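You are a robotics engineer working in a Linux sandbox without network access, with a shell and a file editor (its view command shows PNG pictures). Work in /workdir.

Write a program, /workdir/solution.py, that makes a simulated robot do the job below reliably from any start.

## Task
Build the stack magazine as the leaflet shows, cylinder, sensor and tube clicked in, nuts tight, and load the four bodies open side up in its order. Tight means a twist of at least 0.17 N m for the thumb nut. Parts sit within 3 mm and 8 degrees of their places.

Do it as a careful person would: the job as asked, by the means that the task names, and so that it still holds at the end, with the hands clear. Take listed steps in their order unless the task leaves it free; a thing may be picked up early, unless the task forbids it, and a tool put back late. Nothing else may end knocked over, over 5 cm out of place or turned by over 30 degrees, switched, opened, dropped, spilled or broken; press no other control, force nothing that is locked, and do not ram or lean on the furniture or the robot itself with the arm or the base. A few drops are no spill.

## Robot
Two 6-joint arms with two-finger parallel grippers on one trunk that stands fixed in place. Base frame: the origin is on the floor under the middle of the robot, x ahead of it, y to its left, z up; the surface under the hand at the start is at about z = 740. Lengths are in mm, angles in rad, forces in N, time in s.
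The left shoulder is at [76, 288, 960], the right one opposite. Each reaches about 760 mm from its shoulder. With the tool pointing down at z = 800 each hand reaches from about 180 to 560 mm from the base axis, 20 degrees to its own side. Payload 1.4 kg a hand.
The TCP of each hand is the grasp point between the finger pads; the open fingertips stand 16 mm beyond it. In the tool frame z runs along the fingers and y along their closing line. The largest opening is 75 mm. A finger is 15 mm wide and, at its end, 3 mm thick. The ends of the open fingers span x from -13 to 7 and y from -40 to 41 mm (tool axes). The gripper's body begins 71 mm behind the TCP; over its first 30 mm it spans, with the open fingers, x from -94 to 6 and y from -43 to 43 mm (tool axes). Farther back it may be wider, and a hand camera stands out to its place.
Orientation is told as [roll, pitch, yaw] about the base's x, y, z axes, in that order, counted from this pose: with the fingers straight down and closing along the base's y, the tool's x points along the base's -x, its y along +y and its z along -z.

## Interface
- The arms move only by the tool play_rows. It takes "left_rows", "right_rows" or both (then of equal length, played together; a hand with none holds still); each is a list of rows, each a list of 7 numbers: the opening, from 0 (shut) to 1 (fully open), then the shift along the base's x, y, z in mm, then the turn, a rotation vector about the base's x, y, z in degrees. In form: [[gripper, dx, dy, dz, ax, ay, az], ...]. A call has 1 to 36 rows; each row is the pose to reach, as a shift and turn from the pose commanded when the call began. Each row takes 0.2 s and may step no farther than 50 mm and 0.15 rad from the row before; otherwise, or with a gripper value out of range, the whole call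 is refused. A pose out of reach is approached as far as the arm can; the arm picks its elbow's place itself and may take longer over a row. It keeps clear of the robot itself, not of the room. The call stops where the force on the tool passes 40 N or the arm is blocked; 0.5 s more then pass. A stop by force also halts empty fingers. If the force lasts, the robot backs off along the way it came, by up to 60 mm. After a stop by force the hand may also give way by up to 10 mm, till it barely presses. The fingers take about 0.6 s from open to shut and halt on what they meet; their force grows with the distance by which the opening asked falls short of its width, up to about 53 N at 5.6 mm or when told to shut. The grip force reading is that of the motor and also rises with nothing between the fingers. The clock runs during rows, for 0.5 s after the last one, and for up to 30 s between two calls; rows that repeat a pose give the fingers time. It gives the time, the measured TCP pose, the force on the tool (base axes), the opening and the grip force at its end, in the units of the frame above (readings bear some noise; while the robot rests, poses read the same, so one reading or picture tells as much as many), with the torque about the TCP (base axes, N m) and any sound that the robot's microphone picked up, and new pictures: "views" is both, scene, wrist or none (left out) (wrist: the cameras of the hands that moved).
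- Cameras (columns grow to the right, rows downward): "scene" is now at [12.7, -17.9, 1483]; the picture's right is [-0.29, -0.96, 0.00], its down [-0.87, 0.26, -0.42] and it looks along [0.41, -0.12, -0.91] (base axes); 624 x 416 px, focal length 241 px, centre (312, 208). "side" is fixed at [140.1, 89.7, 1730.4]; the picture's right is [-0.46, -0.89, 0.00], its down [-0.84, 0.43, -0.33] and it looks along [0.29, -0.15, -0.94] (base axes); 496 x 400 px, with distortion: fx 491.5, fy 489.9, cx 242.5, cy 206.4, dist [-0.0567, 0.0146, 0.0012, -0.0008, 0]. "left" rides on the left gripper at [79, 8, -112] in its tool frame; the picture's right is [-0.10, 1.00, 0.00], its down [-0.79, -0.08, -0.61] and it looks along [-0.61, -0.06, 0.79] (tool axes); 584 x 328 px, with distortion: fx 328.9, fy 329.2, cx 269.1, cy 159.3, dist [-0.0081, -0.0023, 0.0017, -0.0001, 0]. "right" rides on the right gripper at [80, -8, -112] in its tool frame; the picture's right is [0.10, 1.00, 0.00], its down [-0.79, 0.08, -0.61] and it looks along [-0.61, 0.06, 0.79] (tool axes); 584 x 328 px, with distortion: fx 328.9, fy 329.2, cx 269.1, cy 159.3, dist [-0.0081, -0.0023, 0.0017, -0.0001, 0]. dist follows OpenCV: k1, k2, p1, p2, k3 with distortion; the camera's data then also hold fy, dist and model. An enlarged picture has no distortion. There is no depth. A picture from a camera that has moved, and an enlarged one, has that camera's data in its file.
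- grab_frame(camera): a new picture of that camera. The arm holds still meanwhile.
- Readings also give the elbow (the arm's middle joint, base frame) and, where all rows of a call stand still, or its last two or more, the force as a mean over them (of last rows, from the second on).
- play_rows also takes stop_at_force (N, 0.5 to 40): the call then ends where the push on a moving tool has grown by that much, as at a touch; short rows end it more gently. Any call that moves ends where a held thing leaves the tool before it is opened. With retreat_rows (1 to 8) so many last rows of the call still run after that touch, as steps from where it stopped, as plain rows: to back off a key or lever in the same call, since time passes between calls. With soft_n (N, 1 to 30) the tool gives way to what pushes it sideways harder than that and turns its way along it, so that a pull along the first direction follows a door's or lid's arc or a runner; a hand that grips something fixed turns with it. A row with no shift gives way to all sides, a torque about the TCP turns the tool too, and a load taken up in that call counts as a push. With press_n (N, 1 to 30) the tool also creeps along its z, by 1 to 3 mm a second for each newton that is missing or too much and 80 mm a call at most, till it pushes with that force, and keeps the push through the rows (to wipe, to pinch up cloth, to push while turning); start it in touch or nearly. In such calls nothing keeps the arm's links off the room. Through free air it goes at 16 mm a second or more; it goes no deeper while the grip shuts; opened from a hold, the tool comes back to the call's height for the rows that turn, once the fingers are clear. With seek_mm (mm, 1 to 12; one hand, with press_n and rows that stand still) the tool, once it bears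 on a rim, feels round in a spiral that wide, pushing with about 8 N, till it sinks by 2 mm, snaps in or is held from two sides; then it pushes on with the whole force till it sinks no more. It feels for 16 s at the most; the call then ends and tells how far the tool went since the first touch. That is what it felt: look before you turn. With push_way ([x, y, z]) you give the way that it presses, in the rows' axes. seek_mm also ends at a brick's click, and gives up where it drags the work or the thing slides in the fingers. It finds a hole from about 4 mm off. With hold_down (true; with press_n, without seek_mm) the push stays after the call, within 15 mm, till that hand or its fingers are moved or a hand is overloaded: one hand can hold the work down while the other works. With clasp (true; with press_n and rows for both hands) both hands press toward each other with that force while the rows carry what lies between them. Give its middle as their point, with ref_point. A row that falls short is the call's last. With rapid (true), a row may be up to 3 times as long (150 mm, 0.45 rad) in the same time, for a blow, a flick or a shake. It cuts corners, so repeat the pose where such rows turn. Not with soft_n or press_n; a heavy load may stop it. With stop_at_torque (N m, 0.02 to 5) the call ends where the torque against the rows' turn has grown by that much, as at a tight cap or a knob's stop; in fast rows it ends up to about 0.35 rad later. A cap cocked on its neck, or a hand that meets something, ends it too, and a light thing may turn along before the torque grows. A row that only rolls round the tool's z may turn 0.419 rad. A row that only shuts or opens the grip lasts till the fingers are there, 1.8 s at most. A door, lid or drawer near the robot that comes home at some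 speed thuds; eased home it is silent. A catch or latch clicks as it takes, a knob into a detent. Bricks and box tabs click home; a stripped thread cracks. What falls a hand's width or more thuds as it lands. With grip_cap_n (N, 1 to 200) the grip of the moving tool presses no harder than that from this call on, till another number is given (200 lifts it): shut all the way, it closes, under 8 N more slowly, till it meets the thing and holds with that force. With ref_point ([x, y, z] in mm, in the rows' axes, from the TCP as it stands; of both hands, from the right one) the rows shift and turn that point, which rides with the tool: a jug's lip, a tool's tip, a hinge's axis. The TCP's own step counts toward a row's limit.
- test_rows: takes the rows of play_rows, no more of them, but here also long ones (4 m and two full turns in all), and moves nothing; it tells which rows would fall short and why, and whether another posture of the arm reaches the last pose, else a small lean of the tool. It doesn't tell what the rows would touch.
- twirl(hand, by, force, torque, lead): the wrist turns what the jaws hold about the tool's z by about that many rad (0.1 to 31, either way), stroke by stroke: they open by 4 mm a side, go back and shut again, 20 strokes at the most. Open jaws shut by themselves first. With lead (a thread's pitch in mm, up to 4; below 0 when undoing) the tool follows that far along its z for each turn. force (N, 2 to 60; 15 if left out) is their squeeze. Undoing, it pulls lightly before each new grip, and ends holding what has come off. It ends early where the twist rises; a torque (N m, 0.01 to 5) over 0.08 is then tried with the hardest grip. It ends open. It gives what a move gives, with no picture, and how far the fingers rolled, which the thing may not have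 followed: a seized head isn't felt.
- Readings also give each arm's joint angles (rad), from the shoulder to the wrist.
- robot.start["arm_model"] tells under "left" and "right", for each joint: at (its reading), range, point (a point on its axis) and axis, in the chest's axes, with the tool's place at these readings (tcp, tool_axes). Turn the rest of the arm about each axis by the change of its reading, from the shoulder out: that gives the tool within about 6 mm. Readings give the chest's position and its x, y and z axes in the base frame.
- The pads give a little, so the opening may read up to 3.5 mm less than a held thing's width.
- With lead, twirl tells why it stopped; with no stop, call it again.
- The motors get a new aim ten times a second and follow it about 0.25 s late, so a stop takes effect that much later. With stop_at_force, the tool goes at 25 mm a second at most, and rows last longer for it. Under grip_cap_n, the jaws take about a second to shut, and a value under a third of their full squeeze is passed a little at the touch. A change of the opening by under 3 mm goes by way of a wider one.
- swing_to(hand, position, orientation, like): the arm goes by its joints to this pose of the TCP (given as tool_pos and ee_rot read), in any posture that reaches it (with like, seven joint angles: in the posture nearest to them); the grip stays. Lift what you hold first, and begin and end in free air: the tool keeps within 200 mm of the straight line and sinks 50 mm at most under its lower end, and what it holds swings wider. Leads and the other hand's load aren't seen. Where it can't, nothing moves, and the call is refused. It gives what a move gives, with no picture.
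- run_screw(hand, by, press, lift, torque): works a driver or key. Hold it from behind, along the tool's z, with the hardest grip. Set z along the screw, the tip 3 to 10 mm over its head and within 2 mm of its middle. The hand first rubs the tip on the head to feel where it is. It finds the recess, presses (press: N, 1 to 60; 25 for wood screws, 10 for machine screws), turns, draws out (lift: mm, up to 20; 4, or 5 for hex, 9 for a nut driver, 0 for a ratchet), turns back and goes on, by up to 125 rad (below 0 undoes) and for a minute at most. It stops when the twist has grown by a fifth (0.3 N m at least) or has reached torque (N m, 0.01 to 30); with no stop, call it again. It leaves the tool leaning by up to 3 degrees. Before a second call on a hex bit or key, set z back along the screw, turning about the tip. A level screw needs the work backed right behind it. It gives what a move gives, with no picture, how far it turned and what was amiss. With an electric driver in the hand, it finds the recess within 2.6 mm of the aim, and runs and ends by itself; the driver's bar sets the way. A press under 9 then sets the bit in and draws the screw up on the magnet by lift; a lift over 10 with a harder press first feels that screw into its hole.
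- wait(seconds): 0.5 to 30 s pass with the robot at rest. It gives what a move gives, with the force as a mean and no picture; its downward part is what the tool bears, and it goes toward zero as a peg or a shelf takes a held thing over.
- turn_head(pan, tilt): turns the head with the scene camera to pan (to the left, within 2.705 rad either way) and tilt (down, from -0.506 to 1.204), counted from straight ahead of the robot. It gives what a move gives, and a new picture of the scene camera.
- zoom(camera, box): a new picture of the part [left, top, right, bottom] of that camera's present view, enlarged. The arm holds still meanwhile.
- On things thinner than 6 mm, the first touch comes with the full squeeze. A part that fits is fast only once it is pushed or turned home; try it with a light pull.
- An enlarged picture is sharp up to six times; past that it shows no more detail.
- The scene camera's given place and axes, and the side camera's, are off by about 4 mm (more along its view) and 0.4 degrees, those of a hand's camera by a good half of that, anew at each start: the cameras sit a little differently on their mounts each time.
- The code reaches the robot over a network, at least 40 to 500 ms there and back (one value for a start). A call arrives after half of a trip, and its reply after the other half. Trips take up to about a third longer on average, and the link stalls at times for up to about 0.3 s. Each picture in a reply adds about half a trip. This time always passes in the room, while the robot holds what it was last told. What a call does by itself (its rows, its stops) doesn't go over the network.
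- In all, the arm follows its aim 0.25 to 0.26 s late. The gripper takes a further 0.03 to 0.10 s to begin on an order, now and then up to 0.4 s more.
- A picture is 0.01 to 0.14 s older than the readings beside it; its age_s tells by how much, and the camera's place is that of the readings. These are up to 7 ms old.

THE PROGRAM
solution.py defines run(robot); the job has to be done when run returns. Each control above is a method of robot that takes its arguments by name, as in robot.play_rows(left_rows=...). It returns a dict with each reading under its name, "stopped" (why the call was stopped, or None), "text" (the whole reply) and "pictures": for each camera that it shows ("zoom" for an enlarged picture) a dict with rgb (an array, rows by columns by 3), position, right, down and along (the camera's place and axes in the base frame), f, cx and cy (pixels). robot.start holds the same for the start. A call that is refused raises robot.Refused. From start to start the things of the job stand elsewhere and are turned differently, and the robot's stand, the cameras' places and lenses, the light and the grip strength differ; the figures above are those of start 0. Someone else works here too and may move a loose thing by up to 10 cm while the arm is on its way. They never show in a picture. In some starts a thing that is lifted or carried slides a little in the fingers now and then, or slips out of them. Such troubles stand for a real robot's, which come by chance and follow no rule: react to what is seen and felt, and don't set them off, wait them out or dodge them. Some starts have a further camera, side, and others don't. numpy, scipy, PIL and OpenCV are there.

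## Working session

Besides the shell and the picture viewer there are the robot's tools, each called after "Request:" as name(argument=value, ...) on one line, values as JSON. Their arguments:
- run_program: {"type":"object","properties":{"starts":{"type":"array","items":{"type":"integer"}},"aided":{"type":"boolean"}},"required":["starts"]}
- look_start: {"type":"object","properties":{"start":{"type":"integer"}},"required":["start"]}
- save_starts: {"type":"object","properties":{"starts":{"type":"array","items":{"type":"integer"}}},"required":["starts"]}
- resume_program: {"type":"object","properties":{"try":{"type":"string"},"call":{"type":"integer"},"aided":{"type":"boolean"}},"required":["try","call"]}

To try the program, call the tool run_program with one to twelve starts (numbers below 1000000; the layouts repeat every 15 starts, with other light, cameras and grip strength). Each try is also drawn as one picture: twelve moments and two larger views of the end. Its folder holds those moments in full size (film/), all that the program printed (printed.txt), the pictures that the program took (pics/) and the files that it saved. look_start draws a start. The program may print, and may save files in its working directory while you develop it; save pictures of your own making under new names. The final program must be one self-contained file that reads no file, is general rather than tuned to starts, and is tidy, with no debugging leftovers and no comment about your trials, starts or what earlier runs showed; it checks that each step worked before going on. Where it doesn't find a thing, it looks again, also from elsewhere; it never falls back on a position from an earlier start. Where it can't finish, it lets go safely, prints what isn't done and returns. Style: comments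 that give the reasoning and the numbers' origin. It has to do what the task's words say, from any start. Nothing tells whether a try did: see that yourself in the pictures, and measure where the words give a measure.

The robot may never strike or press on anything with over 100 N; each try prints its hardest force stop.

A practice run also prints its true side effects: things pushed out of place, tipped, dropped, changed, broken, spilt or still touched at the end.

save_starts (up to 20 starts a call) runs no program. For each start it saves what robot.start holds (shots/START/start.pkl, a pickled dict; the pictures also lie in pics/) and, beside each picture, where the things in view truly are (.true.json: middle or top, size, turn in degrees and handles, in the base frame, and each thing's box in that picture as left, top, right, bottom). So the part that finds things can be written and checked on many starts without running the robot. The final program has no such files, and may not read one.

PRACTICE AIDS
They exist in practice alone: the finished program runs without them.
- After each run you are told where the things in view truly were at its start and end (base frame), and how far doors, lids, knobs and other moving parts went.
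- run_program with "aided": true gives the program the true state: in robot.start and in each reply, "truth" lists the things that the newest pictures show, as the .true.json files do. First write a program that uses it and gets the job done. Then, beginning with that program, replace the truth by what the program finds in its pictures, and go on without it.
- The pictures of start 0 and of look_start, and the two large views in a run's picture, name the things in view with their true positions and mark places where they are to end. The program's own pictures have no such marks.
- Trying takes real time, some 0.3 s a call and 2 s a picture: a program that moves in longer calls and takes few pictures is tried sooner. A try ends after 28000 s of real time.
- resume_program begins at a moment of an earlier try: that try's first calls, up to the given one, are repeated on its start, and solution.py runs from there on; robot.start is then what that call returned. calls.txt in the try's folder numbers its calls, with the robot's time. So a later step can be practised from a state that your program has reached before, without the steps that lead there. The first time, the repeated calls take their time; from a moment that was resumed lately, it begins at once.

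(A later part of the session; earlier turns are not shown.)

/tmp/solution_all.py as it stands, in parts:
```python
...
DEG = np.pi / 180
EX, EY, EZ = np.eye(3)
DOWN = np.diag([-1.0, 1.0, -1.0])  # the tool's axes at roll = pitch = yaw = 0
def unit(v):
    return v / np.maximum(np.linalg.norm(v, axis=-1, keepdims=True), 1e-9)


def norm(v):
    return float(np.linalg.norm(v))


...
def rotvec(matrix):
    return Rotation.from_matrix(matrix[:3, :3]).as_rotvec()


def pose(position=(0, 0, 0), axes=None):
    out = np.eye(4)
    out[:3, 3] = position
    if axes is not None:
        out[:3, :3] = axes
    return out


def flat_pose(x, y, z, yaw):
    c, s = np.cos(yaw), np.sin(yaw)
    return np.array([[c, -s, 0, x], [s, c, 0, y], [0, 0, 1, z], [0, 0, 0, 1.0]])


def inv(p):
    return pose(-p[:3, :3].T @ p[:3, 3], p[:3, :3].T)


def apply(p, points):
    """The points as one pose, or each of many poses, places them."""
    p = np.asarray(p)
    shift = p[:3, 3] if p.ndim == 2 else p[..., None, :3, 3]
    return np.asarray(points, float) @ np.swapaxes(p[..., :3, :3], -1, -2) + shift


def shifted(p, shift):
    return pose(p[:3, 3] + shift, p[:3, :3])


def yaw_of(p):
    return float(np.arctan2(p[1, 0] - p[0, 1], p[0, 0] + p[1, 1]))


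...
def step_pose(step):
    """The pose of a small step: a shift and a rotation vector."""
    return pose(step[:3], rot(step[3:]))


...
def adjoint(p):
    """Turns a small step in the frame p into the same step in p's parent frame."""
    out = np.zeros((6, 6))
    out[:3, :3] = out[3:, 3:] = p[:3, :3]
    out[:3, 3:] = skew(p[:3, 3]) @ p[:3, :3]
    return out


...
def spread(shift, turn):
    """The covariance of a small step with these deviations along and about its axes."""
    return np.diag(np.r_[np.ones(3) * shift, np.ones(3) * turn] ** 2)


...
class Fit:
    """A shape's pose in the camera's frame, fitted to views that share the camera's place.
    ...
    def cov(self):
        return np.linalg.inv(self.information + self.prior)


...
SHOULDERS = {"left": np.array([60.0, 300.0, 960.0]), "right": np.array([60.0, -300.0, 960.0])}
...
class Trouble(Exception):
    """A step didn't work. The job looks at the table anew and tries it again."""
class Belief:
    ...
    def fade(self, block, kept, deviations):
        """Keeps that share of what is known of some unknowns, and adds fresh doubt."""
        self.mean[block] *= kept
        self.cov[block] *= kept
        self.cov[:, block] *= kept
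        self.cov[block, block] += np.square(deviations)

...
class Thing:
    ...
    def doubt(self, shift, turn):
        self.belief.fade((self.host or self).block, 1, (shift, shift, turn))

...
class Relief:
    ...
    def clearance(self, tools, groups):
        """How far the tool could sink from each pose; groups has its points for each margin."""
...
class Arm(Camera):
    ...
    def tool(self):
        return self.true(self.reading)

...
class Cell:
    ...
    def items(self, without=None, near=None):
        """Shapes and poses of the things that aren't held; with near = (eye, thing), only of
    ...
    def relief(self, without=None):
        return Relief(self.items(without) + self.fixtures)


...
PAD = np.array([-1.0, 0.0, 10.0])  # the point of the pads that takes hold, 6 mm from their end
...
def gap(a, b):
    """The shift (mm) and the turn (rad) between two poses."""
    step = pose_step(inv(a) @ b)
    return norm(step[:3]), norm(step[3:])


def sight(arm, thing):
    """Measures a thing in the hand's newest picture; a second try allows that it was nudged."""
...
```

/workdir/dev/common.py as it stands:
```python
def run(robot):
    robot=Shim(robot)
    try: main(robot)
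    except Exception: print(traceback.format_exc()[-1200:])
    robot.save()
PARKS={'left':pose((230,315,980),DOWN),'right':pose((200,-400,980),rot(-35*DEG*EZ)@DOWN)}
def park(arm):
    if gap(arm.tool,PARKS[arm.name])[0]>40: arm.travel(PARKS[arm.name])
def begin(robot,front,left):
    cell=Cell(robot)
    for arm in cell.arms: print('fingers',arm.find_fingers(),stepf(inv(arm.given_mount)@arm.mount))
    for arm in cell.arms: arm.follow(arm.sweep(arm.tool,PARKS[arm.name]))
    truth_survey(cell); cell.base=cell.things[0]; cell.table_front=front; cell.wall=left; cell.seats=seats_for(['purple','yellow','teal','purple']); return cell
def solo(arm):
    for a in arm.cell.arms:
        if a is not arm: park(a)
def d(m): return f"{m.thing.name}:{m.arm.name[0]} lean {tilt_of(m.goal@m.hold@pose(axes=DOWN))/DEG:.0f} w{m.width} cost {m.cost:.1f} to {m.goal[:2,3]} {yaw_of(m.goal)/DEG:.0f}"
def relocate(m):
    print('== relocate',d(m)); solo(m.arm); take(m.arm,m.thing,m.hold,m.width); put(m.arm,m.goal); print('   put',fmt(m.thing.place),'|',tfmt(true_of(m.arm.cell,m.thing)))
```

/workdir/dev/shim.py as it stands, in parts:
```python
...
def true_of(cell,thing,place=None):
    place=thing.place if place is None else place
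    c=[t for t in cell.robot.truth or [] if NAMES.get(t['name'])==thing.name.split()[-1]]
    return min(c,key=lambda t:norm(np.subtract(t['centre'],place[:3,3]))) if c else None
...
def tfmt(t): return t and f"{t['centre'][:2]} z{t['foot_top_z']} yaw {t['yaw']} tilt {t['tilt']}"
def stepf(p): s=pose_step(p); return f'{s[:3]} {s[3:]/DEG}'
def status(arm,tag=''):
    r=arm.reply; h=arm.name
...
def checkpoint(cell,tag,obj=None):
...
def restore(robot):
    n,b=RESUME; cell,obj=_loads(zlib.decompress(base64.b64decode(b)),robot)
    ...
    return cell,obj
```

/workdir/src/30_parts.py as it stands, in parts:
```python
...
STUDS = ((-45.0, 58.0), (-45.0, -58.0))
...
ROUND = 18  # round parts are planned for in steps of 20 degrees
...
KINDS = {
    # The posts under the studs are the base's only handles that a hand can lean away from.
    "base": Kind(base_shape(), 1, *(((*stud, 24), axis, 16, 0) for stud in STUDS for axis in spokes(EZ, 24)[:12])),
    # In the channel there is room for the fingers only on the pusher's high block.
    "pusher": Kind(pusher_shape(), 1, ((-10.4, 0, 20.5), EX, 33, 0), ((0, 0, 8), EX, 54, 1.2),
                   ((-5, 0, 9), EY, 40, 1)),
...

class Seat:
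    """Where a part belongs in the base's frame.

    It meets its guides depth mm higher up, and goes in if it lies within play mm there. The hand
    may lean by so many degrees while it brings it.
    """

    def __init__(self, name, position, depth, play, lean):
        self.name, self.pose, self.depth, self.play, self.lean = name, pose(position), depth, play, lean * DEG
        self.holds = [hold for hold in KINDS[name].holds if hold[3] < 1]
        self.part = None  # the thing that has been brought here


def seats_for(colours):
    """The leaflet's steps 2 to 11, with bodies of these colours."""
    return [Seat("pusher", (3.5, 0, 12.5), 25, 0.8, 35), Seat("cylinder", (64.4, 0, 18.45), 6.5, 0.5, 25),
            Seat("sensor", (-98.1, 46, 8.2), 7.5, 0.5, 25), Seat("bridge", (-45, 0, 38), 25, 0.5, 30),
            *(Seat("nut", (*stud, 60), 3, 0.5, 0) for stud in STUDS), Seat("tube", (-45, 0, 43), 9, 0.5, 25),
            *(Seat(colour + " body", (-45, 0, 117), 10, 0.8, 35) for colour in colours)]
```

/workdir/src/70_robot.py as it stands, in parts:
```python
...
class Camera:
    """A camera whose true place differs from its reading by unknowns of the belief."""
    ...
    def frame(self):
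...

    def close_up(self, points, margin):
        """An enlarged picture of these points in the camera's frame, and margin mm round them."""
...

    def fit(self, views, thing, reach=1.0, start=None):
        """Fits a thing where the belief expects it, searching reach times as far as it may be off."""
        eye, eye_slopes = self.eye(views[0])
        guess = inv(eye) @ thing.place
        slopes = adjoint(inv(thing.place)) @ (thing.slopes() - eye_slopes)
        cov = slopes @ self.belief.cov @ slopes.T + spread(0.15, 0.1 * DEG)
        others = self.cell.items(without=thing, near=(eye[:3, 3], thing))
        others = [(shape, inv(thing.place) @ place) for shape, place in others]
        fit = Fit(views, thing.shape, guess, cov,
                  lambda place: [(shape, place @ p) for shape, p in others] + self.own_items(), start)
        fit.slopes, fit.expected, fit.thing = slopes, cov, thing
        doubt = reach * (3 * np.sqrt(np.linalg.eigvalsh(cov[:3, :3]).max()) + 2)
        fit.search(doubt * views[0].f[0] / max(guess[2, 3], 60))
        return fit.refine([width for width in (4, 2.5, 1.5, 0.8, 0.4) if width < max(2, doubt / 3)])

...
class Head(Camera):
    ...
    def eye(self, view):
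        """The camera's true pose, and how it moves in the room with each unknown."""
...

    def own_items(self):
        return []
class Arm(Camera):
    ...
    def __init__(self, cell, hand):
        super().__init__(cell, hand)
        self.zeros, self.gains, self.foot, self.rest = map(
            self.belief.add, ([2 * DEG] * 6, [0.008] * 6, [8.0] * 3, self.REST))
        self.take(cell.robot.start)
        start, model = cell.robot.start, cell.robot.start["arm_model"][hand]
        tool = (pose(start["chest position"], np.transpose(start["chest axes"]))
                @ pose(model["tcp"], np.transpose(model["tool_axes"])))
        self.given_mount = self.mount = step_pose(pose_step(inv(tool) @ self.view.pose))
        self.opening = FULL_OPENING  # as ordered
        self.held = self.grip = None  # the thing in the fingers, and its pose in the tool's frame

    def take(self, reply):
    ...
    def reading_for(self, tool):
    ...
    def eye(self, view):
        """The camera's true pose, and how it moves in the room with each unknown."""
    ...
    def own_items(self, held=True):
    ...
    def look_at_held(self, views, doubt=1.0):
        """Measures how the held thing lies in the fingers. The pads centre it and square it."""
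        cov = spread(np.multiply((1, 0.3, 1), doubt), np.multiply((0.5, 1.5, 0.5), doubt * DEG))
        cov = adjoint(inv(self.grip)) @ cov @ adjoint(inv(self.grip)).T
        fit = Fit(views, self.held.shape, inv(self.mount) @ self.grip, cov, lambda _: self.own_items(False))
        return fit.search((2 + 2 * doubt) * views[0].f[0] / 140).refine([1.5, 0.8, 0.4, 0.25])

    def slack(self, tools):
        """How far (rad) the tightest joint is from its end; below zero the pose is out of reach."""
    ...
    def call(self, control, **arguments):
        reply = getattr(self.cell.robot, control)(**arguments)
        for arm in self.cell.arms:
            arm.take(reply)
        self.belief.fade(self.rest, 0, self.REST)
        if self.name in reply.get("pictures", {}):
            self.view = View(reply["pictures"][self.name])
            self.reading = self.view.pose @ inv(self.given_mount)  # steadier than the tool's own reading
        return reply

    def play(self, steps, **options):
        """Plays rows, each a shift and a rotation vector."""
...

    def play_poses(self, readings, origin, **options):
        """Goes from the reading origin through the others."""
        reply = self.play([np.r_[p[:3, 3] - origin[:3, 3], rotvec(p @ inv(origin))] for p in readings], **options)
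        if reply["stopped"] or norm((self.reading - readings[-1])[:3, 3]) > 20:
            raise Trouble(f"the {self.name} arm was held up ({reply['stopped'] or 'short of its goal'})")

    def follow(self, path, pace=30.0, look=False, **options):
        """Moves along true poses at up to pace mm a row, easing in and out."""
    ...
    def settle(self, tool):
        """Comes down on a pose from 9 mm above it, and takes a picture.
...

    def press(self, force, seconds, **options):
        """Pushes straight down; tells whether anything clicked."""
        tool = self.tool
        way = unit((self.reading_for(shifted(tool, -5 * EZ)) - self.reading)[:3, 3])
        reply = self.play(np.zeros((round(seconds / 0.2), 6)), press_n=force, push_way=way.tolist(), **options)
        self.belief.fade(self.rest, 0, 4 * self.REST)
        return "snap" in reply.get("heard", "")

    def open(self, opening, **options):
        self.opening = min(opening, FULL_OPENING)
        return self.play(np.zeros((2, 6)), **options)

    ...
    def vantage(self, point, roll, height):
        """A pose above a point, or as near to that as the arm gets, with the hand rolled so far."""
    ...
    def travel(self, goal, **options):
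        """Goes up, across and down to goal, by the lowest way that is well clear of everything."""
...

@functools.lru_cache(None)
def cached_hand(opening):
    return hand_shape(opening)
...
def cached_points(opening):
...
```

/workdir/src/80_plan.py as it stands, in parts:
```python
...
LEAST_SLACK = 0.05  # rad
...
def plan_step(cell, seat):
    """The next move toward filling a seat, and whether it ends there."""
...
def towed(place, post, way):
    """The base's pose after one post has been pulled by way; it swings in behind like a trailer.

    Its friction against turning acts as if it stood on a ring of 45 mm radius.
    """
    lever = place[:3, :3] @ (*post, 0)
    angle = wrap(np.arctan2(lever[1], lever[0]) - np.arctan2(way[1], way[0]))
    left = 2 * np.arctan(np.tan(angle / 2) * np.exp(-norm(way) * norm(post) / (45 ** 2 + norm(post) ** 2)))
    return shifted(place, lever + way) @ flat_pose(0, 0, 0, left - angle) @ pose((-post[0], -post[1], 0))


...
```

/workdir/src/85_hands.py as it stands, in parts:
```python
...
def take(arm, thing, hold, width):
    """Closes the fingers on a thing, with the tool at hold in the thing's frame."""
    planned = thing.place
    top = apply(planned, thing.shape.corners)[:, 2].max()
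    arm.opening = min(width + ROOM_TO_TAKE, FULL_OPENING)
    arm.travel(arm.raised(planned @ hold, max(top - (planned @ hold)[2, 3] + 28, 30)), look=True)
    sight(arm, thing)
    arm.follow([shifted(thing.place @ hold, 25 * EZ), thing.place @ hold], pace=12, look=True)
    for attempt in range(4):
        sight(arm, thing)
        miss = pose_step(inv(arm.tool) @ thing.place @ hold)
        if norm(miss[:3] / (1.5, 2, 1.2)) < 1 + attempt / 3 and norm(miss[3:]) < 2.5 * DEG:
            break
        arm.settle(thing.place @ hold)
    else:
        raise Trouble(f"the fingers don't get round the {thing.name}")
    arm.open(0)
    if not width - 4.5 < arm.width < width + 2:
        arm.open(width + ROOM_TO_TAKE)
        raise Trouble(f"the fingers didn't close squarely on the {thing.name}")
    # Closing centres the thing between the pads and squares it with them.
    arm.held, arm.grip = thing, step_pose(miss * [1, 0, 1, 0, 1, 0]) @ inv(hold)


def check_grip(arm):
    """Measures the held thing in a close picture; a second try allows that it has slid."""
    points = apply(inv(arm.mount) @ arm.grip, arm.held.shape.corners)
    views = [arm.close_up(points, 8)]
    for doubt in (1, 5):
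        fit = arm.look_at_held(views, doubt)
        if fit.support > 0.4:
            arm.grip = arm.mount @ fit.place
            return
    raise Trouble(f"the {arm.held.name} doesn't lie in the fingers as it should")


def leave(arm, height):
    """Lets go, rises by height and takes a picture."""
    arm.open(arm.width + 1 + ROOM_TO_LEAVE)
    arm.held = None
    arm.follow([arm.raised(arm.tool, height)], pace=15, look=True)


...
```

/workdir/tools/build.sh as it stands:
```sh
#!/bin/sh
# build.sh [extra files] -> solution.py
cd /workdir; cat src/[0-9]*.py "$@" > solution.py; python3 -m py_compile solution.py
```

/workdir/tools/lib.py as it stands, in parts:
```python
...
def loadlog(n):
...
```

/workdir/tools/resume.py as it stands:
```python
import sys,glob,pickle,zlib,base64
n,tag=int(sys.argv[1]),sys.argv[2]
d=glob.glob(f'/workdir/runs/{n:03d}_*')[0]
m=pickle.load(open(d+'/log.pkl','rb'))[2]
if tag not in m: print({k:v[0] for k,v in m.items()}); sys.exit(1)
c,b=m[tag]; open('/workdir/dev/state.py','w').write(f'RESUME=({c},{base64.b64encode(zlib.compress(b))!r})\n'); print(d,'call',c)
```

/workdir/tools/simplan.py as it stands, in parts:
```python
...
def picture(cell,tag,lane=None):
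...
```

View /tmp/a.png

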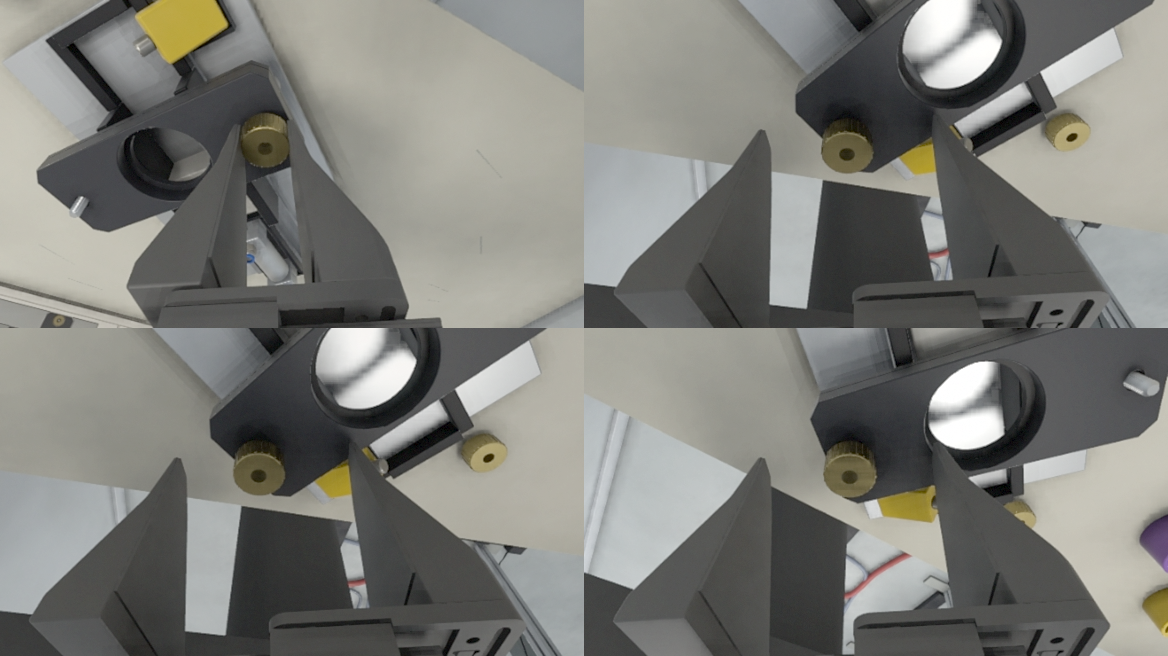

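```bash
cd /workdir
python3 - <<'E'
p='/workdir/src/70_robot.py'; s=open(p).read()
s=s.replace('''    def fit(self, views, thing, reach=1.0, start=None):
        """Fits a thing where the belief expects it, searching reach times as far as it may be off."""''','''    def fit(self, views, thing, loose=spread(0.15, 0.1 * DEG)):
        """Fits a thing where the belief expects it; loose is how far it may be off besides."""''')
s=s.replace("slopes.T + spread(0.15, 0.1 * DEG)","slopes.T + loose")
s=s.replace(" + self.own_items(), start)"," + self.own_items())")
s=s.replace("doubt = reach * (3 * np.sqrt(np.linalg.eigvalsh(cov[:3, :3]).max()) + 2)","doubt = 3 * np.sqrt(np.linalg.eigvalsh(cov[:3, :3]).max()) + 2")
open(p,'w').write(s)
E
cat > dev/e6.py <<'E'
def height_of(arm,thing):
    fit=arm.fit([arm.view],thing,spread((0.2,0.2,2),0.5*DEG))
    return (inv(thing.host.place)@arm.eye(arm.view)[0]@fit.place)[2,3],fit.support
def arc(arm,point):
    out=point-SHOULDERS[arm.name]
    tools=np.array([flat_pose(*point,np.arctan2(out[1],out[0])+roll)@pose(-DOWN@PAD,DOWN) for roll in np.arange(2.1,-2.1,-0.13)])
    free=(arm.slack(tools)>0.05)
    runs=[[k for k,_ in g] for ok,g in itertools.groupby(enumerate(free),lambda e:e[1]) if ok]
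    run=max(runs,key=len); cut=max(len(run)-24,0)//2
    return tools[run[cut:cut+24]]
def main(robot):
    cell,(arm,thing,S,seat)=restore(robot); base=cell.base; Camera.fit=_fit
    thing.host,thing.seat=base,shifted(S,-2*EZ); arm.held=None
    arm.open(32)
    stud=S[:2,3]
    for k in range(16):
        tools=arc(arm,apply(base.place,(*stud,61)))
        if k==0: arm.follow([shifted(arm.tool,1*EZ)]); print(len(tools))
        here=np.argmin([gap(arm.tool,t)[1] for t in tools])
        arm.opening=32
        arm.play_poses([arm.reading_for(t) for t in list(tools[here::-1])+[tools[0]]],arm.reading,views='wrist')
        base.doubt(.5,.3*DEG); sight(arm,base); h,sup=height_of(arm,thing); thing.seat=pose((*stud,h))
        tools=arc(arm,apply(base.place,(*stud,61))); miss=(arm.tool-tools[0])[:3,3]
        arm.open(0); M0=arm.reply['left_moment']; F0=arm.reply['left_wrist_force']; w=arm.width
        o=arm.reading; t0=arm.tool
        ps=[arm.reading_for(shifted(t,-0.03*j*EZ+(miss*max(0,1-j/6)))) for j,t in enumerate(tools)][1:]
        r=arm.play([np.r_[p[:3,3]-o[:3,3],rotvec(p@inv(o))] for p in ps],stop_at_torque=0.3)
        tr=true_of(cell,thing)
        print(k,f't{r["t"]} h {h:.2f} sup {sup:.2f} miss',miss,'w',w,'M0',M0,'F0',F0,'turned',round(gap(t0,arm.tool)[1],2),'M',r['left_moment'],'F',r['left_wrist_force'],r['stopped'],r.get('heard'),tr['foot_top_z'][0],tr['yaw'],true_of(cell,base)['yaw'])
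        if r['stopped']: checkpoint(cell,'stop%d'%k,(arm,thing,S,seat))
        arm.open(32)
        if r['stopped'] and h<53: break
    arm.follow([shifted(arm.tool,30*EZ)],look=True)
E
tools/build.sh dev/shim.py dev/state.py dev/common.py dev/ins.py dev/e6.py
```

```text
(no output)
```

Request:
resume_program(try="runs/023_start1", call=111, aided=true)

```text
start 1: the program ran to its end; ended at 492 s after 58 calls; force stops 0; side effects: none; picture: runs/025_start1/film.png
truly, at the start (base frame, mm): magazine base middle [501.0, 109.0, 771.0], turned 85.0 degrees; pusher block middle [329.0, 312.0, 751.0], turned 146.0 degrees; tube bridge middle [305.0, 72.0, 747.0], turned -5.0 degrees; wide-bore cylinder body middle [498.0, -380.0, 752.0], turned -73.0 degrees; wide-bore cylinder body middle [323.0, -239.0, 752.0], turned 119.0 degrees; wide-bore cylinder body middle [390.0, -364.0, 752.0], turned -37.0 degrees; wide-bore cylinder body middle [367.0, -158.0, 752.0], turned -22.0 degrees; feed cylinder middle [464.0, 302.0, 756.0], turned -22.0 degrees; light sensor middle [381.0, 206.0, 761.0], turned 57.0 degrees; thumb nut middle [315.0, 228.0, 746.0], turned -33.0 degrees; thumb nut middle [315.0, -47.0, 746.0], turned 121.0 degrees; stack tube middle [449.0, -138.0, 782.0], turned 127.0 degrees; magazine leaflet middle [738.0, 90.0, 873.0], turned -97.0 degrees
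truly, at the end (base frame, mm): magazine base middle [389.0, 90.0, 771.0], turned 50.0 degrees; pusher block middle [392.0, 92.0, 763.0], turned 50.0 degrees; tube bridge middle [361.0, 56.0, 785.0], turned 50.0 degrees; wide-bore cylinder body middle [498.0, -380.0, 752.0], turned -73.0 degrees; wide-bore cylinder body middle [323.0, -239.0, 752.0], turned 119.0 degrees; wide-bore cylinder body middle [390.0, -364.0, 752.0], turned -37.0 degrees; wide-bore cylinder body middle [367.0, -158.0, 752.0], turned -22.0 degrees; feed cylinder middle [430.0, 139.0, 774.0], turned 50.0 degrees; light sensor middle [298.0, 38.0, 765.0], turned 50.0 degrees; thumb nut middle [316.0, 93.0, 798.0], turned 32.0 degrees; thumb nut middle [315.0, -47.0, 746.0], turned 121.0 degrees; stack tube middle [449.0, -138.0, 782.0], turned 127.0 degrees; magazine leaflet middle [738.0, 90.0, 873.0], turned -97.0 degrees
miss [-0.31 -1.3  -1.41] w 20.3 M0 [-0.05, -0.09, -0.03] F0 [-1.4, 0.8, -0.6] turned 2.97 M [0.05, -0.06, 0.06] F [3.4, -2.6, 0.3] None None 797.0 -119.0 50.0
1 t336.5 h 57.27 sup 0.85 miss [-0.42 -0.98 -1.6 ] w 20.6 M0 [-0.01, -0.06, 0.01] F0 [-1.6, 0.4, -0.3] turned 2.98 M [-0.11, 0.0, 0.07] F [2.7, -1.7, -0.8] None None 797.0 70.0 50.0
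2 t350.1 h 56.74 sup 0.79 miss [-1.45 -0.78 -0.67] w 20.5 M0 [0.15, -0.01, 0.01] F0 [0.4, -2.7, -0.3] turned 2.97 M [0.24, -0.01, 0.01] F [2.6, -2.8, 0.8] None None 797.0 -100.0 50.0
3 t364.0 h 56.25 sup 0.76 miss [ 0.21 -1.02 -1.56] w 20.4 M0 [-0.02, -0.06, -0.02] F0 [-1.9, 0.5, 0.3] turned 2.97 M [-0.12, -0.3, 0.06] F [-3.7, 1.4, 1.1] None None 796.0 93.0 50.0
4 t377.8 h 55.85 sup 0.69 miss [ 0.26 -0.35 -0.5 ] w 20.1 M0 [-0.15, -0.15, -0.02] F0 [0.8, -1.3, 0.1] turned 2.96 M [-0.22, -0.23, 0.06] F [0.4, -1.5, 1.7] None None 796.0 -78.0 50.0
5 t391.7 h 55.38 sup 0.62 miss [ 0.16 -0.62 -1.13] w 20.9 M0 [-0.11, -0.14, 0.0] F0 [-0.2, -0.6, 0.0] turned 2.96 M [-0.1, -0.35, 0.05] F [-1.0, 0.4, -0.6] None None 795.0 112.0 50.0
6 t405.7 h 54.81 sup 0.69 miss [-0.75 -0.15 -0.02] w 20.5 M0 [-0.12, -0.17, 0.05] F0 [-0.7, 0.8, -0.3] turned 2.97 M [0.06, 0.02, 0.08] F [-0.2, 0.5, 3.0] None None 795.0 -57.0 50.0
7 t419.6 h 54.33 sup 0.65 miss [ 0.5  -0.15 -1.1 ] w 20.0 M0 [-0.07, -0.06, 0.01] F0 [-0.3, 0.9, 0.4] turned 2.98 M [0.03, 0.03, 0.06] F [2.4, -3.3, -0.5] None None 794.0 132.0 50.0
8 t433.4 h 53.75 sup 0.73 miss [-0.78  0.37 -0.29] w 20.3 M0 [-0.17, -0.22, 0.03] F0 [-0.2, 0.6, -0.1] turned 2.97 M [-0.29, -0.27, 0.07] F [-1.5, 1.0, 4.0] None None 794.0 -38.0 50.0
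9 t447.2 h 53.37 sup 0.70 miss [-0.41 -0.64 -1.46] w 20.9 M0 [-0.14, -0.17, -0.01] F0 [-2.1, 1.7, 0.2] turned 2.96 M [-0.26, -0.48, 0.07] F [-0.8, -1.3, -0.2] None None 793.0 153.0 50.0
10 t460.9 h 52.79 sup 0.70 miss [ 0.1  -1.85 -0.11] w 20.5 M0 [0.11, -0.03, -0.02] F0 [2.1, -2.3, 0.2] turned 2.97 M [0.01, -0.02, 0.01] F [0.5, -2.0, 4.2] None None 793.0 -14.0 50.0
11 t475.2 h 52.38 sup 0.70 miss [-0.24 -2.89 -2.13] w 20.4 M0 [-0.04, 0.06, 0.04] F0 [-0.8, 0.0, -0.4] turned 2.96 M [-0.04, -0.27, 0.05] F [2.4, -1.6, 0.0] None None 792.0 174.0 50.0
12 t489.4 h 52.16 sup 0.72 miss [ 0.08 -3.91  0.05] w 20.9 M0 [-0.11, -0.11, -0.03] F0 [-1.4, -0.3, 0.0] turned 2.47 M [0.0, 0.04, -0.1] F [-0.5, 1.1, 0.8] stopped in row 20 (left hand): the torque grew by the amount asked; the commanded pose is now the measured one None 792.0 32.0 50.0
## checkpoint stop12 call 167 t=489.4
```

```bash
cd /workdir
cat > dev/e6.py <<'E'
def main(robot):
    cell,(arm,thing,S,seat)=restore(robot); base=cell.base; Camera.fit=_fit
    c=pose(apply(base.place,S[:3,3]))
    for k in range(12):
        t=arm.tool; step=c@flat_pose(0,0,0,-0.04)@inv(c)
        o=arm.reading; p=arm.reading_for(step@t); row=np.r_[p[:3,3]-o[:3,3],rotvec(p@inv(o))]
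        r=arm.play([row/2,row,row,row],views='wrist'); tr=true_of(cell,thing)
        print(k,'M',r['left_moment'],'F',r['left_wrist_force'],'yaw',round(yaw_of(arm.tool@pose(axes=DOWN))/DEG,1),r['left_joint angles'][-1],r['stopped'],r.get('heard'),tr['foot_top_z'][0],tr['yaw'],true_of(cell,base)['yaw'],true_of(cell,base)['centre'])
    arm.open(32); status(arm)
    arm.follow([shifted(arm.tool,30*EZ)],look=True); print(true_of(cell,thing)['yaw'],true_of(cell,base)['yaw'])
E
python3 tools/resume.py 25 "stop12"; tools/build.sh dev/shim.py dev/state.py dev/common.py dev/ins.py dev/e6.py
```

```text
/workdir/runs/025_start1 call 167
```

Request:
resume_program(try="runs/025_start1", call=167, aided=true)

```text
start 1: the program ran to its end; ended at 510 s after 17 calls; force stops 0; side effects: none; picture: runs/026_start1/film.png
truly, at the start (base frame, mm): magazine base middle [501.0, 109.0, 771.0], turned 85.0 degrees; pusher block middle [329.0, 312.0, 751.0], turned 146.0 degrees; tube bridge middle [305.0, 72.0, 747.0], turned -5.0 degrees; wide-bore cylinder body middle [498.0, -380.0, 752.0], turned -73.0 degrees; wide-bore cylinder body middle [323.0, -239.0, 752.0], turned 119.0 degrees; wide-bore cylinder body middle [390.0, -364.0, 752.0], turned -37.0 degrees; wide-bore cylinder body middle [367.0, -158.0, 752.0], turned -22.0 degrees; feed cylinder middle [464.0, 302.0, 756.0], turned -22.0 degrees; light sensor middle [381.0, 206.0, 761.0], turned 57.0 degrees; thumb nut middle [315.0, 228.0, 746.0], turned -33.0 degrees; thumb nut middle [315.0, -47.0, 746.0], turned 121.0 degrees; stack tube middle [449.0, -138.0, 782.0], turned 127.0 degrees; magazine leaflet middle [738.0, 90.0, 873.0], turned -97.0 degrees
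truly, at the end (base frame, mm): magazine base middle [389.0, 90.0, 771.0], turned 50.0 degrees; pusher block middle [392.0, 92.0, 763.0], turned 50.0 degrees; tube bridge middle [361.0, 56.0, 785.0], turned 50.0 degrees; wide-bore cylinder body middle [498.0, -380.0, 752.0], turned -73.0 degrees; wide-bore cylinder body middle [323.0, -239.0, 752.0], turned 119.0 degrees; wide-bore cylinder body middle [390.0, -364.0, 752.0], turned -37.0 degrees; wide-bore cylinder body middle [367.0, -158.0, 752.0], turned -22.0 degrees; feed cylinder middle [431.0, 139.0, 774.0], turned 50.0 degrees; light sensor middle [298.0, 38.0, 765.0], turned 50.0 degrees; thumb nut middle [316.0, 93.0, 798.0], turned 19.0 degrees; thumb nut middle [315.0, -47.0, 746.0], turned 121.0 degrees; stack tube middle [449.0, -138.0, 782.0], turned 127.0 degrees; magazine leaflet middle [738.0, 90.0, 873.0], turned -97.0 degrees
0 M [0.1, -0.06, 0.18] F [1.3, -1.6, -0.3] yaw -91.1 -0.827 None None 792.0 32.0 50.0 [389.0, 90.0, 771.0]
1 M [-0.05, 0.12, 0.29] F [2.2, -0.8, -0.6] yaw -92.5 -0.846 None None 792.0 30.0 50.0 [389.0, 90.0, 771.0]
2 M [-0.01, -0.07, 0.31] F [2.7, -2.0, 0.2] yaw -94.7 -0.881 None None 792.0 28.0 50.0 [389.0, 90.0, 771.0]
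3 M [0.03, -0.21, 0.35] F [-0.3, -1.0, 0.9] yaw -96.7 -0.915 None None 792.0 26.0 50.0 [389.0, 90.0, 771.0]
4 M [-0.11, -0.39, 0.39] F [-2.4, 1.2, -0.8] yaw -98.6 -0.946 None None 792.0 25.0 50.0 [389.0, 90.0, 771.0]
5 M [0.04, -0.02, 0.42] F [1.9, -2.0, 0.2] yaw -100.7 -0.977 None None 792.0 23.0 50.0 [389.0, 90.0, 771.0]
6 M [0.02, -0.11, 0.46] F [1.1, -2.1, 0.9] yaw -102.9 -1.012 None None 792.0 21.0 50.0 [389.0, 90.0, 771.0]
7 M [0.0, -0.37, 0.51] F [-3.6, 1.5, 0.3] yaw -105.4 -1.051 None None 792.0 20.0 50.0 [389.0, 90.0, 771.0]
8 M [-0.12, -0.28, 0.42] F [-0.5, 1.3, 0.1] yaw -107.7 -1.089 None None 792.0 20.0 50.0 [389.0, 90.0, 771.0]
9 M [0.01, 0.0, 0.45] F [1.5, -1.9, 0.3] yaw -109.8 -1.124 None None 792.0 20.0 50.0 [389.0, 90.0, 771.0]
10 M [0.06, -0.01, 0.44] F [-0.6, 0.7, 0.0] yaw -112.1 -1.162 None None 792.0 19.0 50.0 [389.0, 90.0, 771.0]
11 M [-0.08, -0.28, 0.23] F [1.0, -1.4, 0.6] yaw -115.6 -1.22 None None 792.0 19.0 50.0 [389.0, 90.0, 771.0]
[183 t=508.3]  left tool [316.05  94.88 811.65] F [-0.5, 0.2, 0.1] M [0.01, 0.0, 0.0] w 31.6 gf 0.0 stop None {}
19.0 50.0
```

```bash
cd /workdir
export OMP_NUM_THREADS=1; cat > /tmp/v.py <<'E'
exec(open('/workdir/tools/lib.py').read())
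start,log,marks=loadlog(18); off=110-len(log)
for c,h in [(c,'left') for c in range(49,54)]+[(c,'left') for c in range(63,68)]+[(c,'right') for c in (83,84,85,94,95,96,97)]:
    n,k,r=log[c-off-1]; print(c,{a:b for a,b in k.items() if 'rows' not in a and a!='push_way'},r[h+'_tool_pos'],r[h+'_wrist_force'],r[h+'_gripper_width'],r['stopped'])
E
python3 /tmp/v.py
```

```text
49 {'views': 'wrist'} [380.0, 79.0, 815.9] [0.0, 0.1, 1.1] 31.5 None
50 {} [380.2, 78.8, 810.8] [0.4, -0.5, 0.7] 31.5 None
51 {'press_n': 6} [380.6, 78.6, 787.7] [0.1, 0.3, 8.8] 31.5 None
52 {} [380.3, 79.0, 785.8] [-0.9, 0.6, 2.5] 40.8 None
53 {'views': 'wrist'} [381.3, 78.5, 828.8] [0.0, 0.6, -1.0] 40.8 None
63 {'views': 'wrist'} [453.9, 166.1, 793.2] [-2.7, 0.7, 0.1] 21.2 None
64 {} [454.4, 166.0, 787.7] [0.3, -0.4, 1.0] 21.2 None
65 {'press_n': 6} [453.9, 165.3, 782.9] [-2.6, 2.0, 7.3] 21.2 None
66 {} [454.1, 165.5, 782.0] [-2.0, 0.9, 5.1] 30.2 None
67 {'views': 'wrist'} [451.4, 165.7, 823.2] [0.4, -0.5, -1.3] 30.2 None
83 {'press_n': 22} [282.9, 51.2, 784.8] [1.5, -5.0, 21.8] 22.8 None
84 {} [283.5, 52.0, 787.7] [0.9, 0.6, -0.4] 31.9 None
85 {'views': 'wrist'} [285.3, 49.9, 816.2] [0.8, 0.6, -1.1] 31.9 None
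94 {} [358.4, 60.3, 820.9] [0.2, -0.6, 0.4] 55.8 None
95 {'press_n': 6} [358.8, 60.1, 796.3] [2.3, 2.7, 7.2] 55.8 None
96 {} [358.8, 60.2, 797.2] [0.4, 0.3, 0.8] 64.8 None
97 {'views': 'wrist'} [358.4, 60.7, 837.3] [-3.2, -3.9, -0.8] 64.8 None
```

```bash
cd /workdir; python3 - <<'E'
p='/workdir/src/30_parts.py'; s=open(p).read()
a=s.index("class Seat:")
s=s[:a]+'''class Seat:
    """Where a part belongs in the base's frame.

    It meets its guides depth mm higher up, and goes in if it lies within play mm there. The hand
    may lean by so many degrees while it brings it.
    """

    def __init__(self, name, position, depth, play, lean):
        self.name, self.pose, self.depth, self.play, self.lean = name, pose(position), depth, play, lean * DEG
        self.holds = [hold for hold in KINDS[name].holds if hold[3] < 1]
        self.clicks = name in ("cylinder", "sensor", "tube")
        self.part = None  # the thing that has been brought here
        self.done = False


def seats_for(colours):
    """The leaflet's steps 2 to 11, with bodies of these colours.

    A nut's seat is where its thread begins, a body's is where the hand lets it fall.
    """
    return [Seat("pusher", (2.5, 0, 12.5), 25, 0.8, 35), Seat("cylinder", (64.4, 0, 18.45), 6.3, 0.6, 25),
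            Seat("sensor", (-98.1, 46, 8.2), 7.5, 0.6, 25), Seat("bridge", (-45, 0, 38), 25, 0.5, 30),
            *(Seat("nut", (*stud, 58), 5, 0.5, 0) for stud in STUDS), Seat("tube", (-45, 0, 43), 9, 0.6, 25),
            *(Seat(colour + " body", (-45, 0, 117), 10, 0.8, 35) for colour in colours)]
'''
open(p,'w').write(s)

p='/workdir/src/70_robot.py'; s=open(p).read()
s=s.replace('''        self.held = self.grip = None  # the thing in the fingers, and its pose in the tool's frame
''','''        self.held = None  # the thing in the fingers
        self.taken = self.grip = None  # its pose in the tool's frame: as taken, and as last seen
        self.clicked = False
''')
s=s.replace('''        cov = adjoint(inv(self.grip)) @ cov @ adjoint(inv(self.grip)).T
        fit = Fit(views, self.held.shape, inv(self.mount) @ self.grip, cov, lambda _: self.own_items(False))''','''        cov = adjoint(inv(self.taken)) @ cov @ adjoint(inv(self.taken)).T
        fit = Fit(views, self.held.shape, inv(self.mount) @ self.taken, cov, lambda _: self.own_items(False))''')
s=s.replace('''        self.belief.fade(self.rest, 0, self.REST)
''','''        self.belief.fade(self.rest, 0, self.REST)
        self.clicked |= "snap" in reply.get("heard", "")
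''')
a=s.index("    def press(self"); b=s.index("    def open(self")
s=s[:a]+'''    def press(self, force, seconds):
        """Pushes straight down and takes a picture."""
        way = unit((self.reading_for(shifted(self.tool, -5 * EZ)) - self.reading)[:3, 3])
        self.play(np.zeros((round(seconds / 0.2), 6)), press_n=force, push_way=way.tolist(), views="wrist")
        self.belief.fade(self.rest, 0, 4 * self.REST)

'''+s[b:]
s=s.replace('''    def play_poses(self, readings, origin, **options):
        """Goes from the reading origin through the others."""
        reply = self.play([np.r_[p[:3, 3] - origin[:3, 3], rotvec(p @ inv(origin))] for p in readings], **options)
''','''    def play_poses(self, readings, origin, **options):
        """Goes from the reading origin through the others."""
        reply = self.play([row_to(origin, reading) for reading in readings], **options)
''')
s=s.replace('''@functools.lru_cache(None)
def cached_hand(''','''def row_to(origin, goal):
    return np.r_[goal[:3, 3] - origin[:3, 3], rotvec(goal @ inv(origin))]


@functools.lru_cache(None)
def cached_hand(''')
open(p,'w').write(s)

p='/workdir/src/80_plan.py'; s=open(p).read()
s=s.replace("ring of 45 mm radius","ring of 35 mm radius").replace("(45 ** 2 + norm(post) ** 2)","(35 ** 2 + norm(post) ** 2)")
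open(p,'w').write(s)

p='/workdir/src/85_hands.py'; s=open(p).read()
s=s.replace('''    arm.held, arm.grip = thing, step_pose(miss * [1, 0, 1, 0, 1, 0]) @ inv(hold)
''','''    arm.held = thing
    arm.taken = arm.grip = step_pose(miss * [1, 0, 1, 0, 1, 0]) @ inv(hold)
''')
a=s.index("def check_grip("); b=s.index("def leave(")
s=s[:a]+'''def check_grip(arm):
    """Measures the held thing in a close picture, once as it was taken and once as if it had slid."""
    points = apply(inv(arm.mount) @ arm.grip, arm.held.shape.corners)
    views = [arm.close_up(points, 8)]
    fit, slid = arm.look_at_held(views, 1), arm.look_at_held(views, 5)
    if slid.support > fit.support + 0.12:
        fit, arm.taken = slid, arm.mount @ slid.place
    if fit.support < 0.35:
        raise Trouble(f"the {arm.held.name} doesn't lie in the fingers as it should")
    arm.grip = arm.mount @ fit.place


'''+s[b:]
open(p,'w').write(s)
E
cat > src/87_fit.py <<'E'


# ---------------------------------------------------------------------------
# Fitting the parts in.
# ---------------------------------------------------------------------------

BRIDGE_TOP = 51.9
PITCH = 1.0  # of the studs' M6 thread
# Where to aim beside the seat after a miss, along the camera's view and across it.
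SIDESTEPS = ((0, 0), (0, 0), (0.8, 0), (-0.8, 0), (0, 0.7), (0, -0.7), (1.5, 0), (-1.5, 0))


def height_over(arm, place):
    """How far the held part is above that place on the base, by the newest picture."""
    base = arm.cell.base
    base.doubt(0.5, 0.3 * DEG)
    sight(arm, base)
    return (inv(base.place @ place) @ arm.tool @ arm.grip)[2, 3]


def push_home(arm, seat, place):
    """Pushes the lined-up part down, the harder the surer it is in its guides; tells if it is home."""
    if seat.name.endswith("body"):
        arm.follow([shifted(arm.tool, -6 * EZ)], pace=2, look=True)
        return height_over(arm, place) < 4
    for force in (6, 12, 20, 30) if seat.clicks else (6, 12):
        arm.press(force, 1.6 + seat.depth / 20)
        height = height_over(arm, place)
        if arm.clicked if seat.clicks else height < 2:
            return True
        if height > seat.depth - 2.2:
            # It stands on the rim, whose height is known. That tells how far it is from the
            # camera, which the picture of a small part leaves open by a millimetre or two.
            ray = unit((arm.grip - arm.mount)[:3, 3])
            sink = arm.tool[2, :3] @ ray
            arm.taken = shifted(arm.grip, ray * np.clip((seat.depth - height) * sink / (sink ** 2 + 0.2), -2, 2))
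            return False
    return False


def insert(arm, seat, place):
    """Brings the held part to its place on the base. After a miss it lifts it and tries again."""
    base, thing = arm.cell.base, arm.held
    points = thing.shape.corners * [1, 1, 0] if len(thing.kind.spins) < ROUND else np.zeros((1, 3))
    arm.travel(base.place @ shifted(place, (seat.depth + 12) * EZ) @ inv(arm.grip), look=True)
    arm.clicked = False
    for along, across in SIDESTEPS:
        check_grip(arm)
        sight(arm, base)
        side = (inv(base.place) @ arm.tool)[:3, 1]
        above = shifted(place, along * np.cross(side, EZ) + across * side + (seat.depth + 3) * EZ)
        aim = line_up(arm, base, above, points, seat.play)
        arm.follow([aim, shifted(aim, -7 * EZ)], pace=1.2)
        if push_home(arm, seat, place):
            return
        # A light pull tells a part that is fast, though no click was heard, from a loose one.
        arm.follow([shifted(arm.tool, 5 * EZ)], pace=2, look=True)
        if seat.clicks and height_over(arm, place) < 1:
            return
        arm.follow([base.place @ shifted(above, 5 * EZ) @ inv(arm.grip)], pace=4, look=True)
    raise Trouble(f"the {thing.name} doesn't go in")


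def seated(arm, thing, shift, turn):
    """Measures a fitted part, which may be that far off: its pose on the base, and the fit's support."""
    fit = arm.fit([arm.view], thing, spread(shift, turn))
    return inv(thing.host.place) @ arm.eye(arm.view)[0] @ fit.place, fit.support


def arc_round(arm, nut):
    """The longest sweep, clockwise and under half a turn, that the upright hand can make round a nut.

    At this height the pads cover the nut all along its way, and their tips clear the bridge by 4 mm.
    """
    point = apply(nut.host.place, (*nut.seat[:2, 3], BRIDGE_TOP + 10))
    out = point - SHOULDERS[arm.name]
    yaws = np.arctan2(out[1], out[0]) + np.arange(2.1, -2.1, -0.13)
    tools = np.array([flat_pose(*point, yaw) for yaw in yaws]) @ pose(-DOWN @ PAD, DOWN)
    free = (arm.slack(tools) > LEAST_SLACK) & (arm.cell.relief(nut).clearance(tools, cached_points(32)) > -1)
    runs = [list(run) for ok, run in itertools.groupby(range(len(free)), free.__getitem__) if ok]
    run = max(runs, key=len, default=[])
    if len(run) < 8:
        raise Trouble(f"the {arm.name} hand has no room to turn the nut")
    spare = max(len(run) - 27, 0) // 2
    return tools[run[spare:spare + 27]]


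def turn_nut(arm, nut, turns, **options):
    """Turns the gripped nut clockwise through these angles; gives the twist that is felt at the end."""
    axis, tool = pose(nut.place[:3, 3]), arm.tool
    tools = [axis @ flat_pose(0, 0, -PITCH * turn / (2 * np.pi), -turn) @ inv(axis) @ tool for turn in turns]
    reply = arm.play([row_to(arm.reading, arm.reading_for(tool)) for tool in tools], **options)
    return reply[arm.name + "_moment"][2]


def tighten(arm, nut):
    """Runs a nut down its stud, stroke by stroke, and pulls it tight.

    Once it bears on the bridge the twist grows by 1 N m for each rad, and at about 0.4 N m the
    pads slip, which spares the thread. The stop at 0.3 N m includes the joints' friction, so a
    further 0.35 rad follows, and the twist must then stand well over the 0.17 N m asked for.
    """
    base = nut.host
    free = []  # the twist that is felt while the nut runs freely
    for stroke in range(60):
        tools = arc_round(arm, nut)
        here = np.argmin([gap(arm.tool, tool)[1] for tool in tools])
        arm.open(32)
        arm.play_poses([arm.reading_for(tool) for tool in (*tools[here::-1], tools[0])], arm.reading, views="wrist")
        for attempt in range(3):
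            base.doubt(0.5, 0.3 * DEG)
            sight(arm, base)
            tools = arc_round(arm, nut)
            if norm((arm.tool - tools[0])[:3, 3]) < 3 + attempt:
                break
            arm.settle(tools[0])
        place, support = seated(arm, nut, (0.2, 0.2, 2), 0.5 * DEG)
        arm.open(0)
        if not 18 < arm.width < 24:
            raise Trouble("the fingers didn't close squarely on the nut")
        if support > 0.4:
            nut.seat = shifted(nut.seat, (place - nut.seat)[2, 3] * EZ)
        start = arm.reading
        twist = turn_nut(arm, nut, 0.13 * np.arange(1, len(tools) - 3), stop_at_torque=0.3)
        stopped = arm.reply["stopped"]
        nut.seat = shifted(nut.seat, -PITCH * gap(start, arm.reading)[1] / (2 * np.pi) * EZ)
        if nut.seat[2, 3] > BRIDGE_TOP + 0.6:
            free += [] if stopped else [twist]
        elif stopped or nut.seat[2, 3] < BRIDGE_TOP:
            twist = turn_nut(arm, nut, np.minimum(0.05 * np.arange(1, 10), 0.35))
            if twist - np.median(free or [0.06]) > 0.22:
                return
    raise Trouble("the nut doesn't get tight")
E
cat > dev/ins.py <<'E'
VERBOSE=False
_fit=Camera.fit
def fit(self,views,thing,*a,**k):
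    f=_fit(self,views,thing,*a,**k)
    if VERBOSE or f.support<0.6: print(f'    [{self.cell.robot.n}] fit {self.name} {thing.name} sup {f.support:.2f} len {f.length:.0f} innov {stepf(inv(f.guess)@f.place)}')
    return f
Camera.fit=fit
_cg=check_grip
def check_grip(arm):
    t=arm.taken; _cg(arm); print(f'    [{arm.cell.robot.n}] grip {arm.held.name} {"SLID" if arm.taken is not t else ""} {stepf(arm.grip@inv(t))}')
def now(cell,arm,seat): return stepf(pose(axes=seat[:3,:3])@inv(cell.base.place@seat)@arm.tool@arm.grip@pose(axes=seat[:3,:3].T))
_ho=height_over
def height_over(arm,place):
    h=_ho(arm,place); r=arm.reply; print(f'    [{arm.cell.robot.n}] at',now(arm.cell,arm,place),'F',r[arm.name+'_wrist_force'],r.get('heard','')); return h
_lu=line_up
def line_up(arm,base,seat,points,play):
    n=arm.cell.robot.n; a=_lu(arm,base,seat,points,play); print(f'    [{arm.cell.robot.n}] lined in',arm.cell.robot.n-n,now(arm.cell,arm,seat)); return a
_tn=turn_nut
def turn_nut(arm,nut,turns,**o):
    t=_tn(arm,nut,turns,**o)
    if arm.reply['stopped'] or not o or VERBOSE: print(f'    [{arm.cell.robot.n}] nut h {nut.seat[2,3]:.2f} rows {len(turns)} twist {t} {(arm.reply["stopped"] or "")[:40]}')
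    return t
def calibrate(cell):
    base=cell.things[0]
    for arm in cell.arms:
        for roll,lean,h in ((0,.3,150),(1.2,.2,130),(-1.2,.2,130)):
            arm.travel(arm.vantage(base.place[:3,3],roll,h),look=True); sight(arm,base)
        park(arm)
def fill(cell,seat):
    while True:
        m,end=plan_step(cell,seat)
        if end: break
        relocate(m)
    print('=====',d(m)); arm,thing,base=m.arm,m.thing,cell.base; solo(arm); S=inv(base.place)@m.goal
    take(arm,thing,m.hold,m.width); checkpoint(cell,seat.name+' taken',(arm,thing,S,seat))
    insert(arm,seat,S)
    seat.part=thing; thing.host,thing.seat=base,S
    if seat.name=='nut': arm.held=None; tighten(arm,thing)
    leave(arm,45); sight(arm,base); p,sup=seated(arm,thing,1,1*DEG)
    print('   seated',stepf(inv(S)@p),f'{sup:.2f}','TRUE',tfmt(true_of(cell,thing)),'base',tfmt(true_of(cell,base)),arm.reply.get('heard'))
    checkpoint(cell,thing.name+' done')
E
cat > dev/e6.py <<'E'
def main(robot):
    cell,_=restore(robot)
    for a in cell.arms: a.clicked=False
    old=cell.seats; cell.seats=seats_for(['purple','yellow','teal','purple'])
    for a,b in zip(old,cell.seats): b.part=a.part
    for seat in cell.seats:
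        if not seat.part: fill(cell,seat)
    for a in cell.arms: park(a)
E
python3 tools/resume.py 18 "cylinder done"; tools/build.sh dev/shim.py dev/state.py dev/common.py dev/ins.py dev/e6.py
```

```text
/workdir/runs/018_start1 call 67
```

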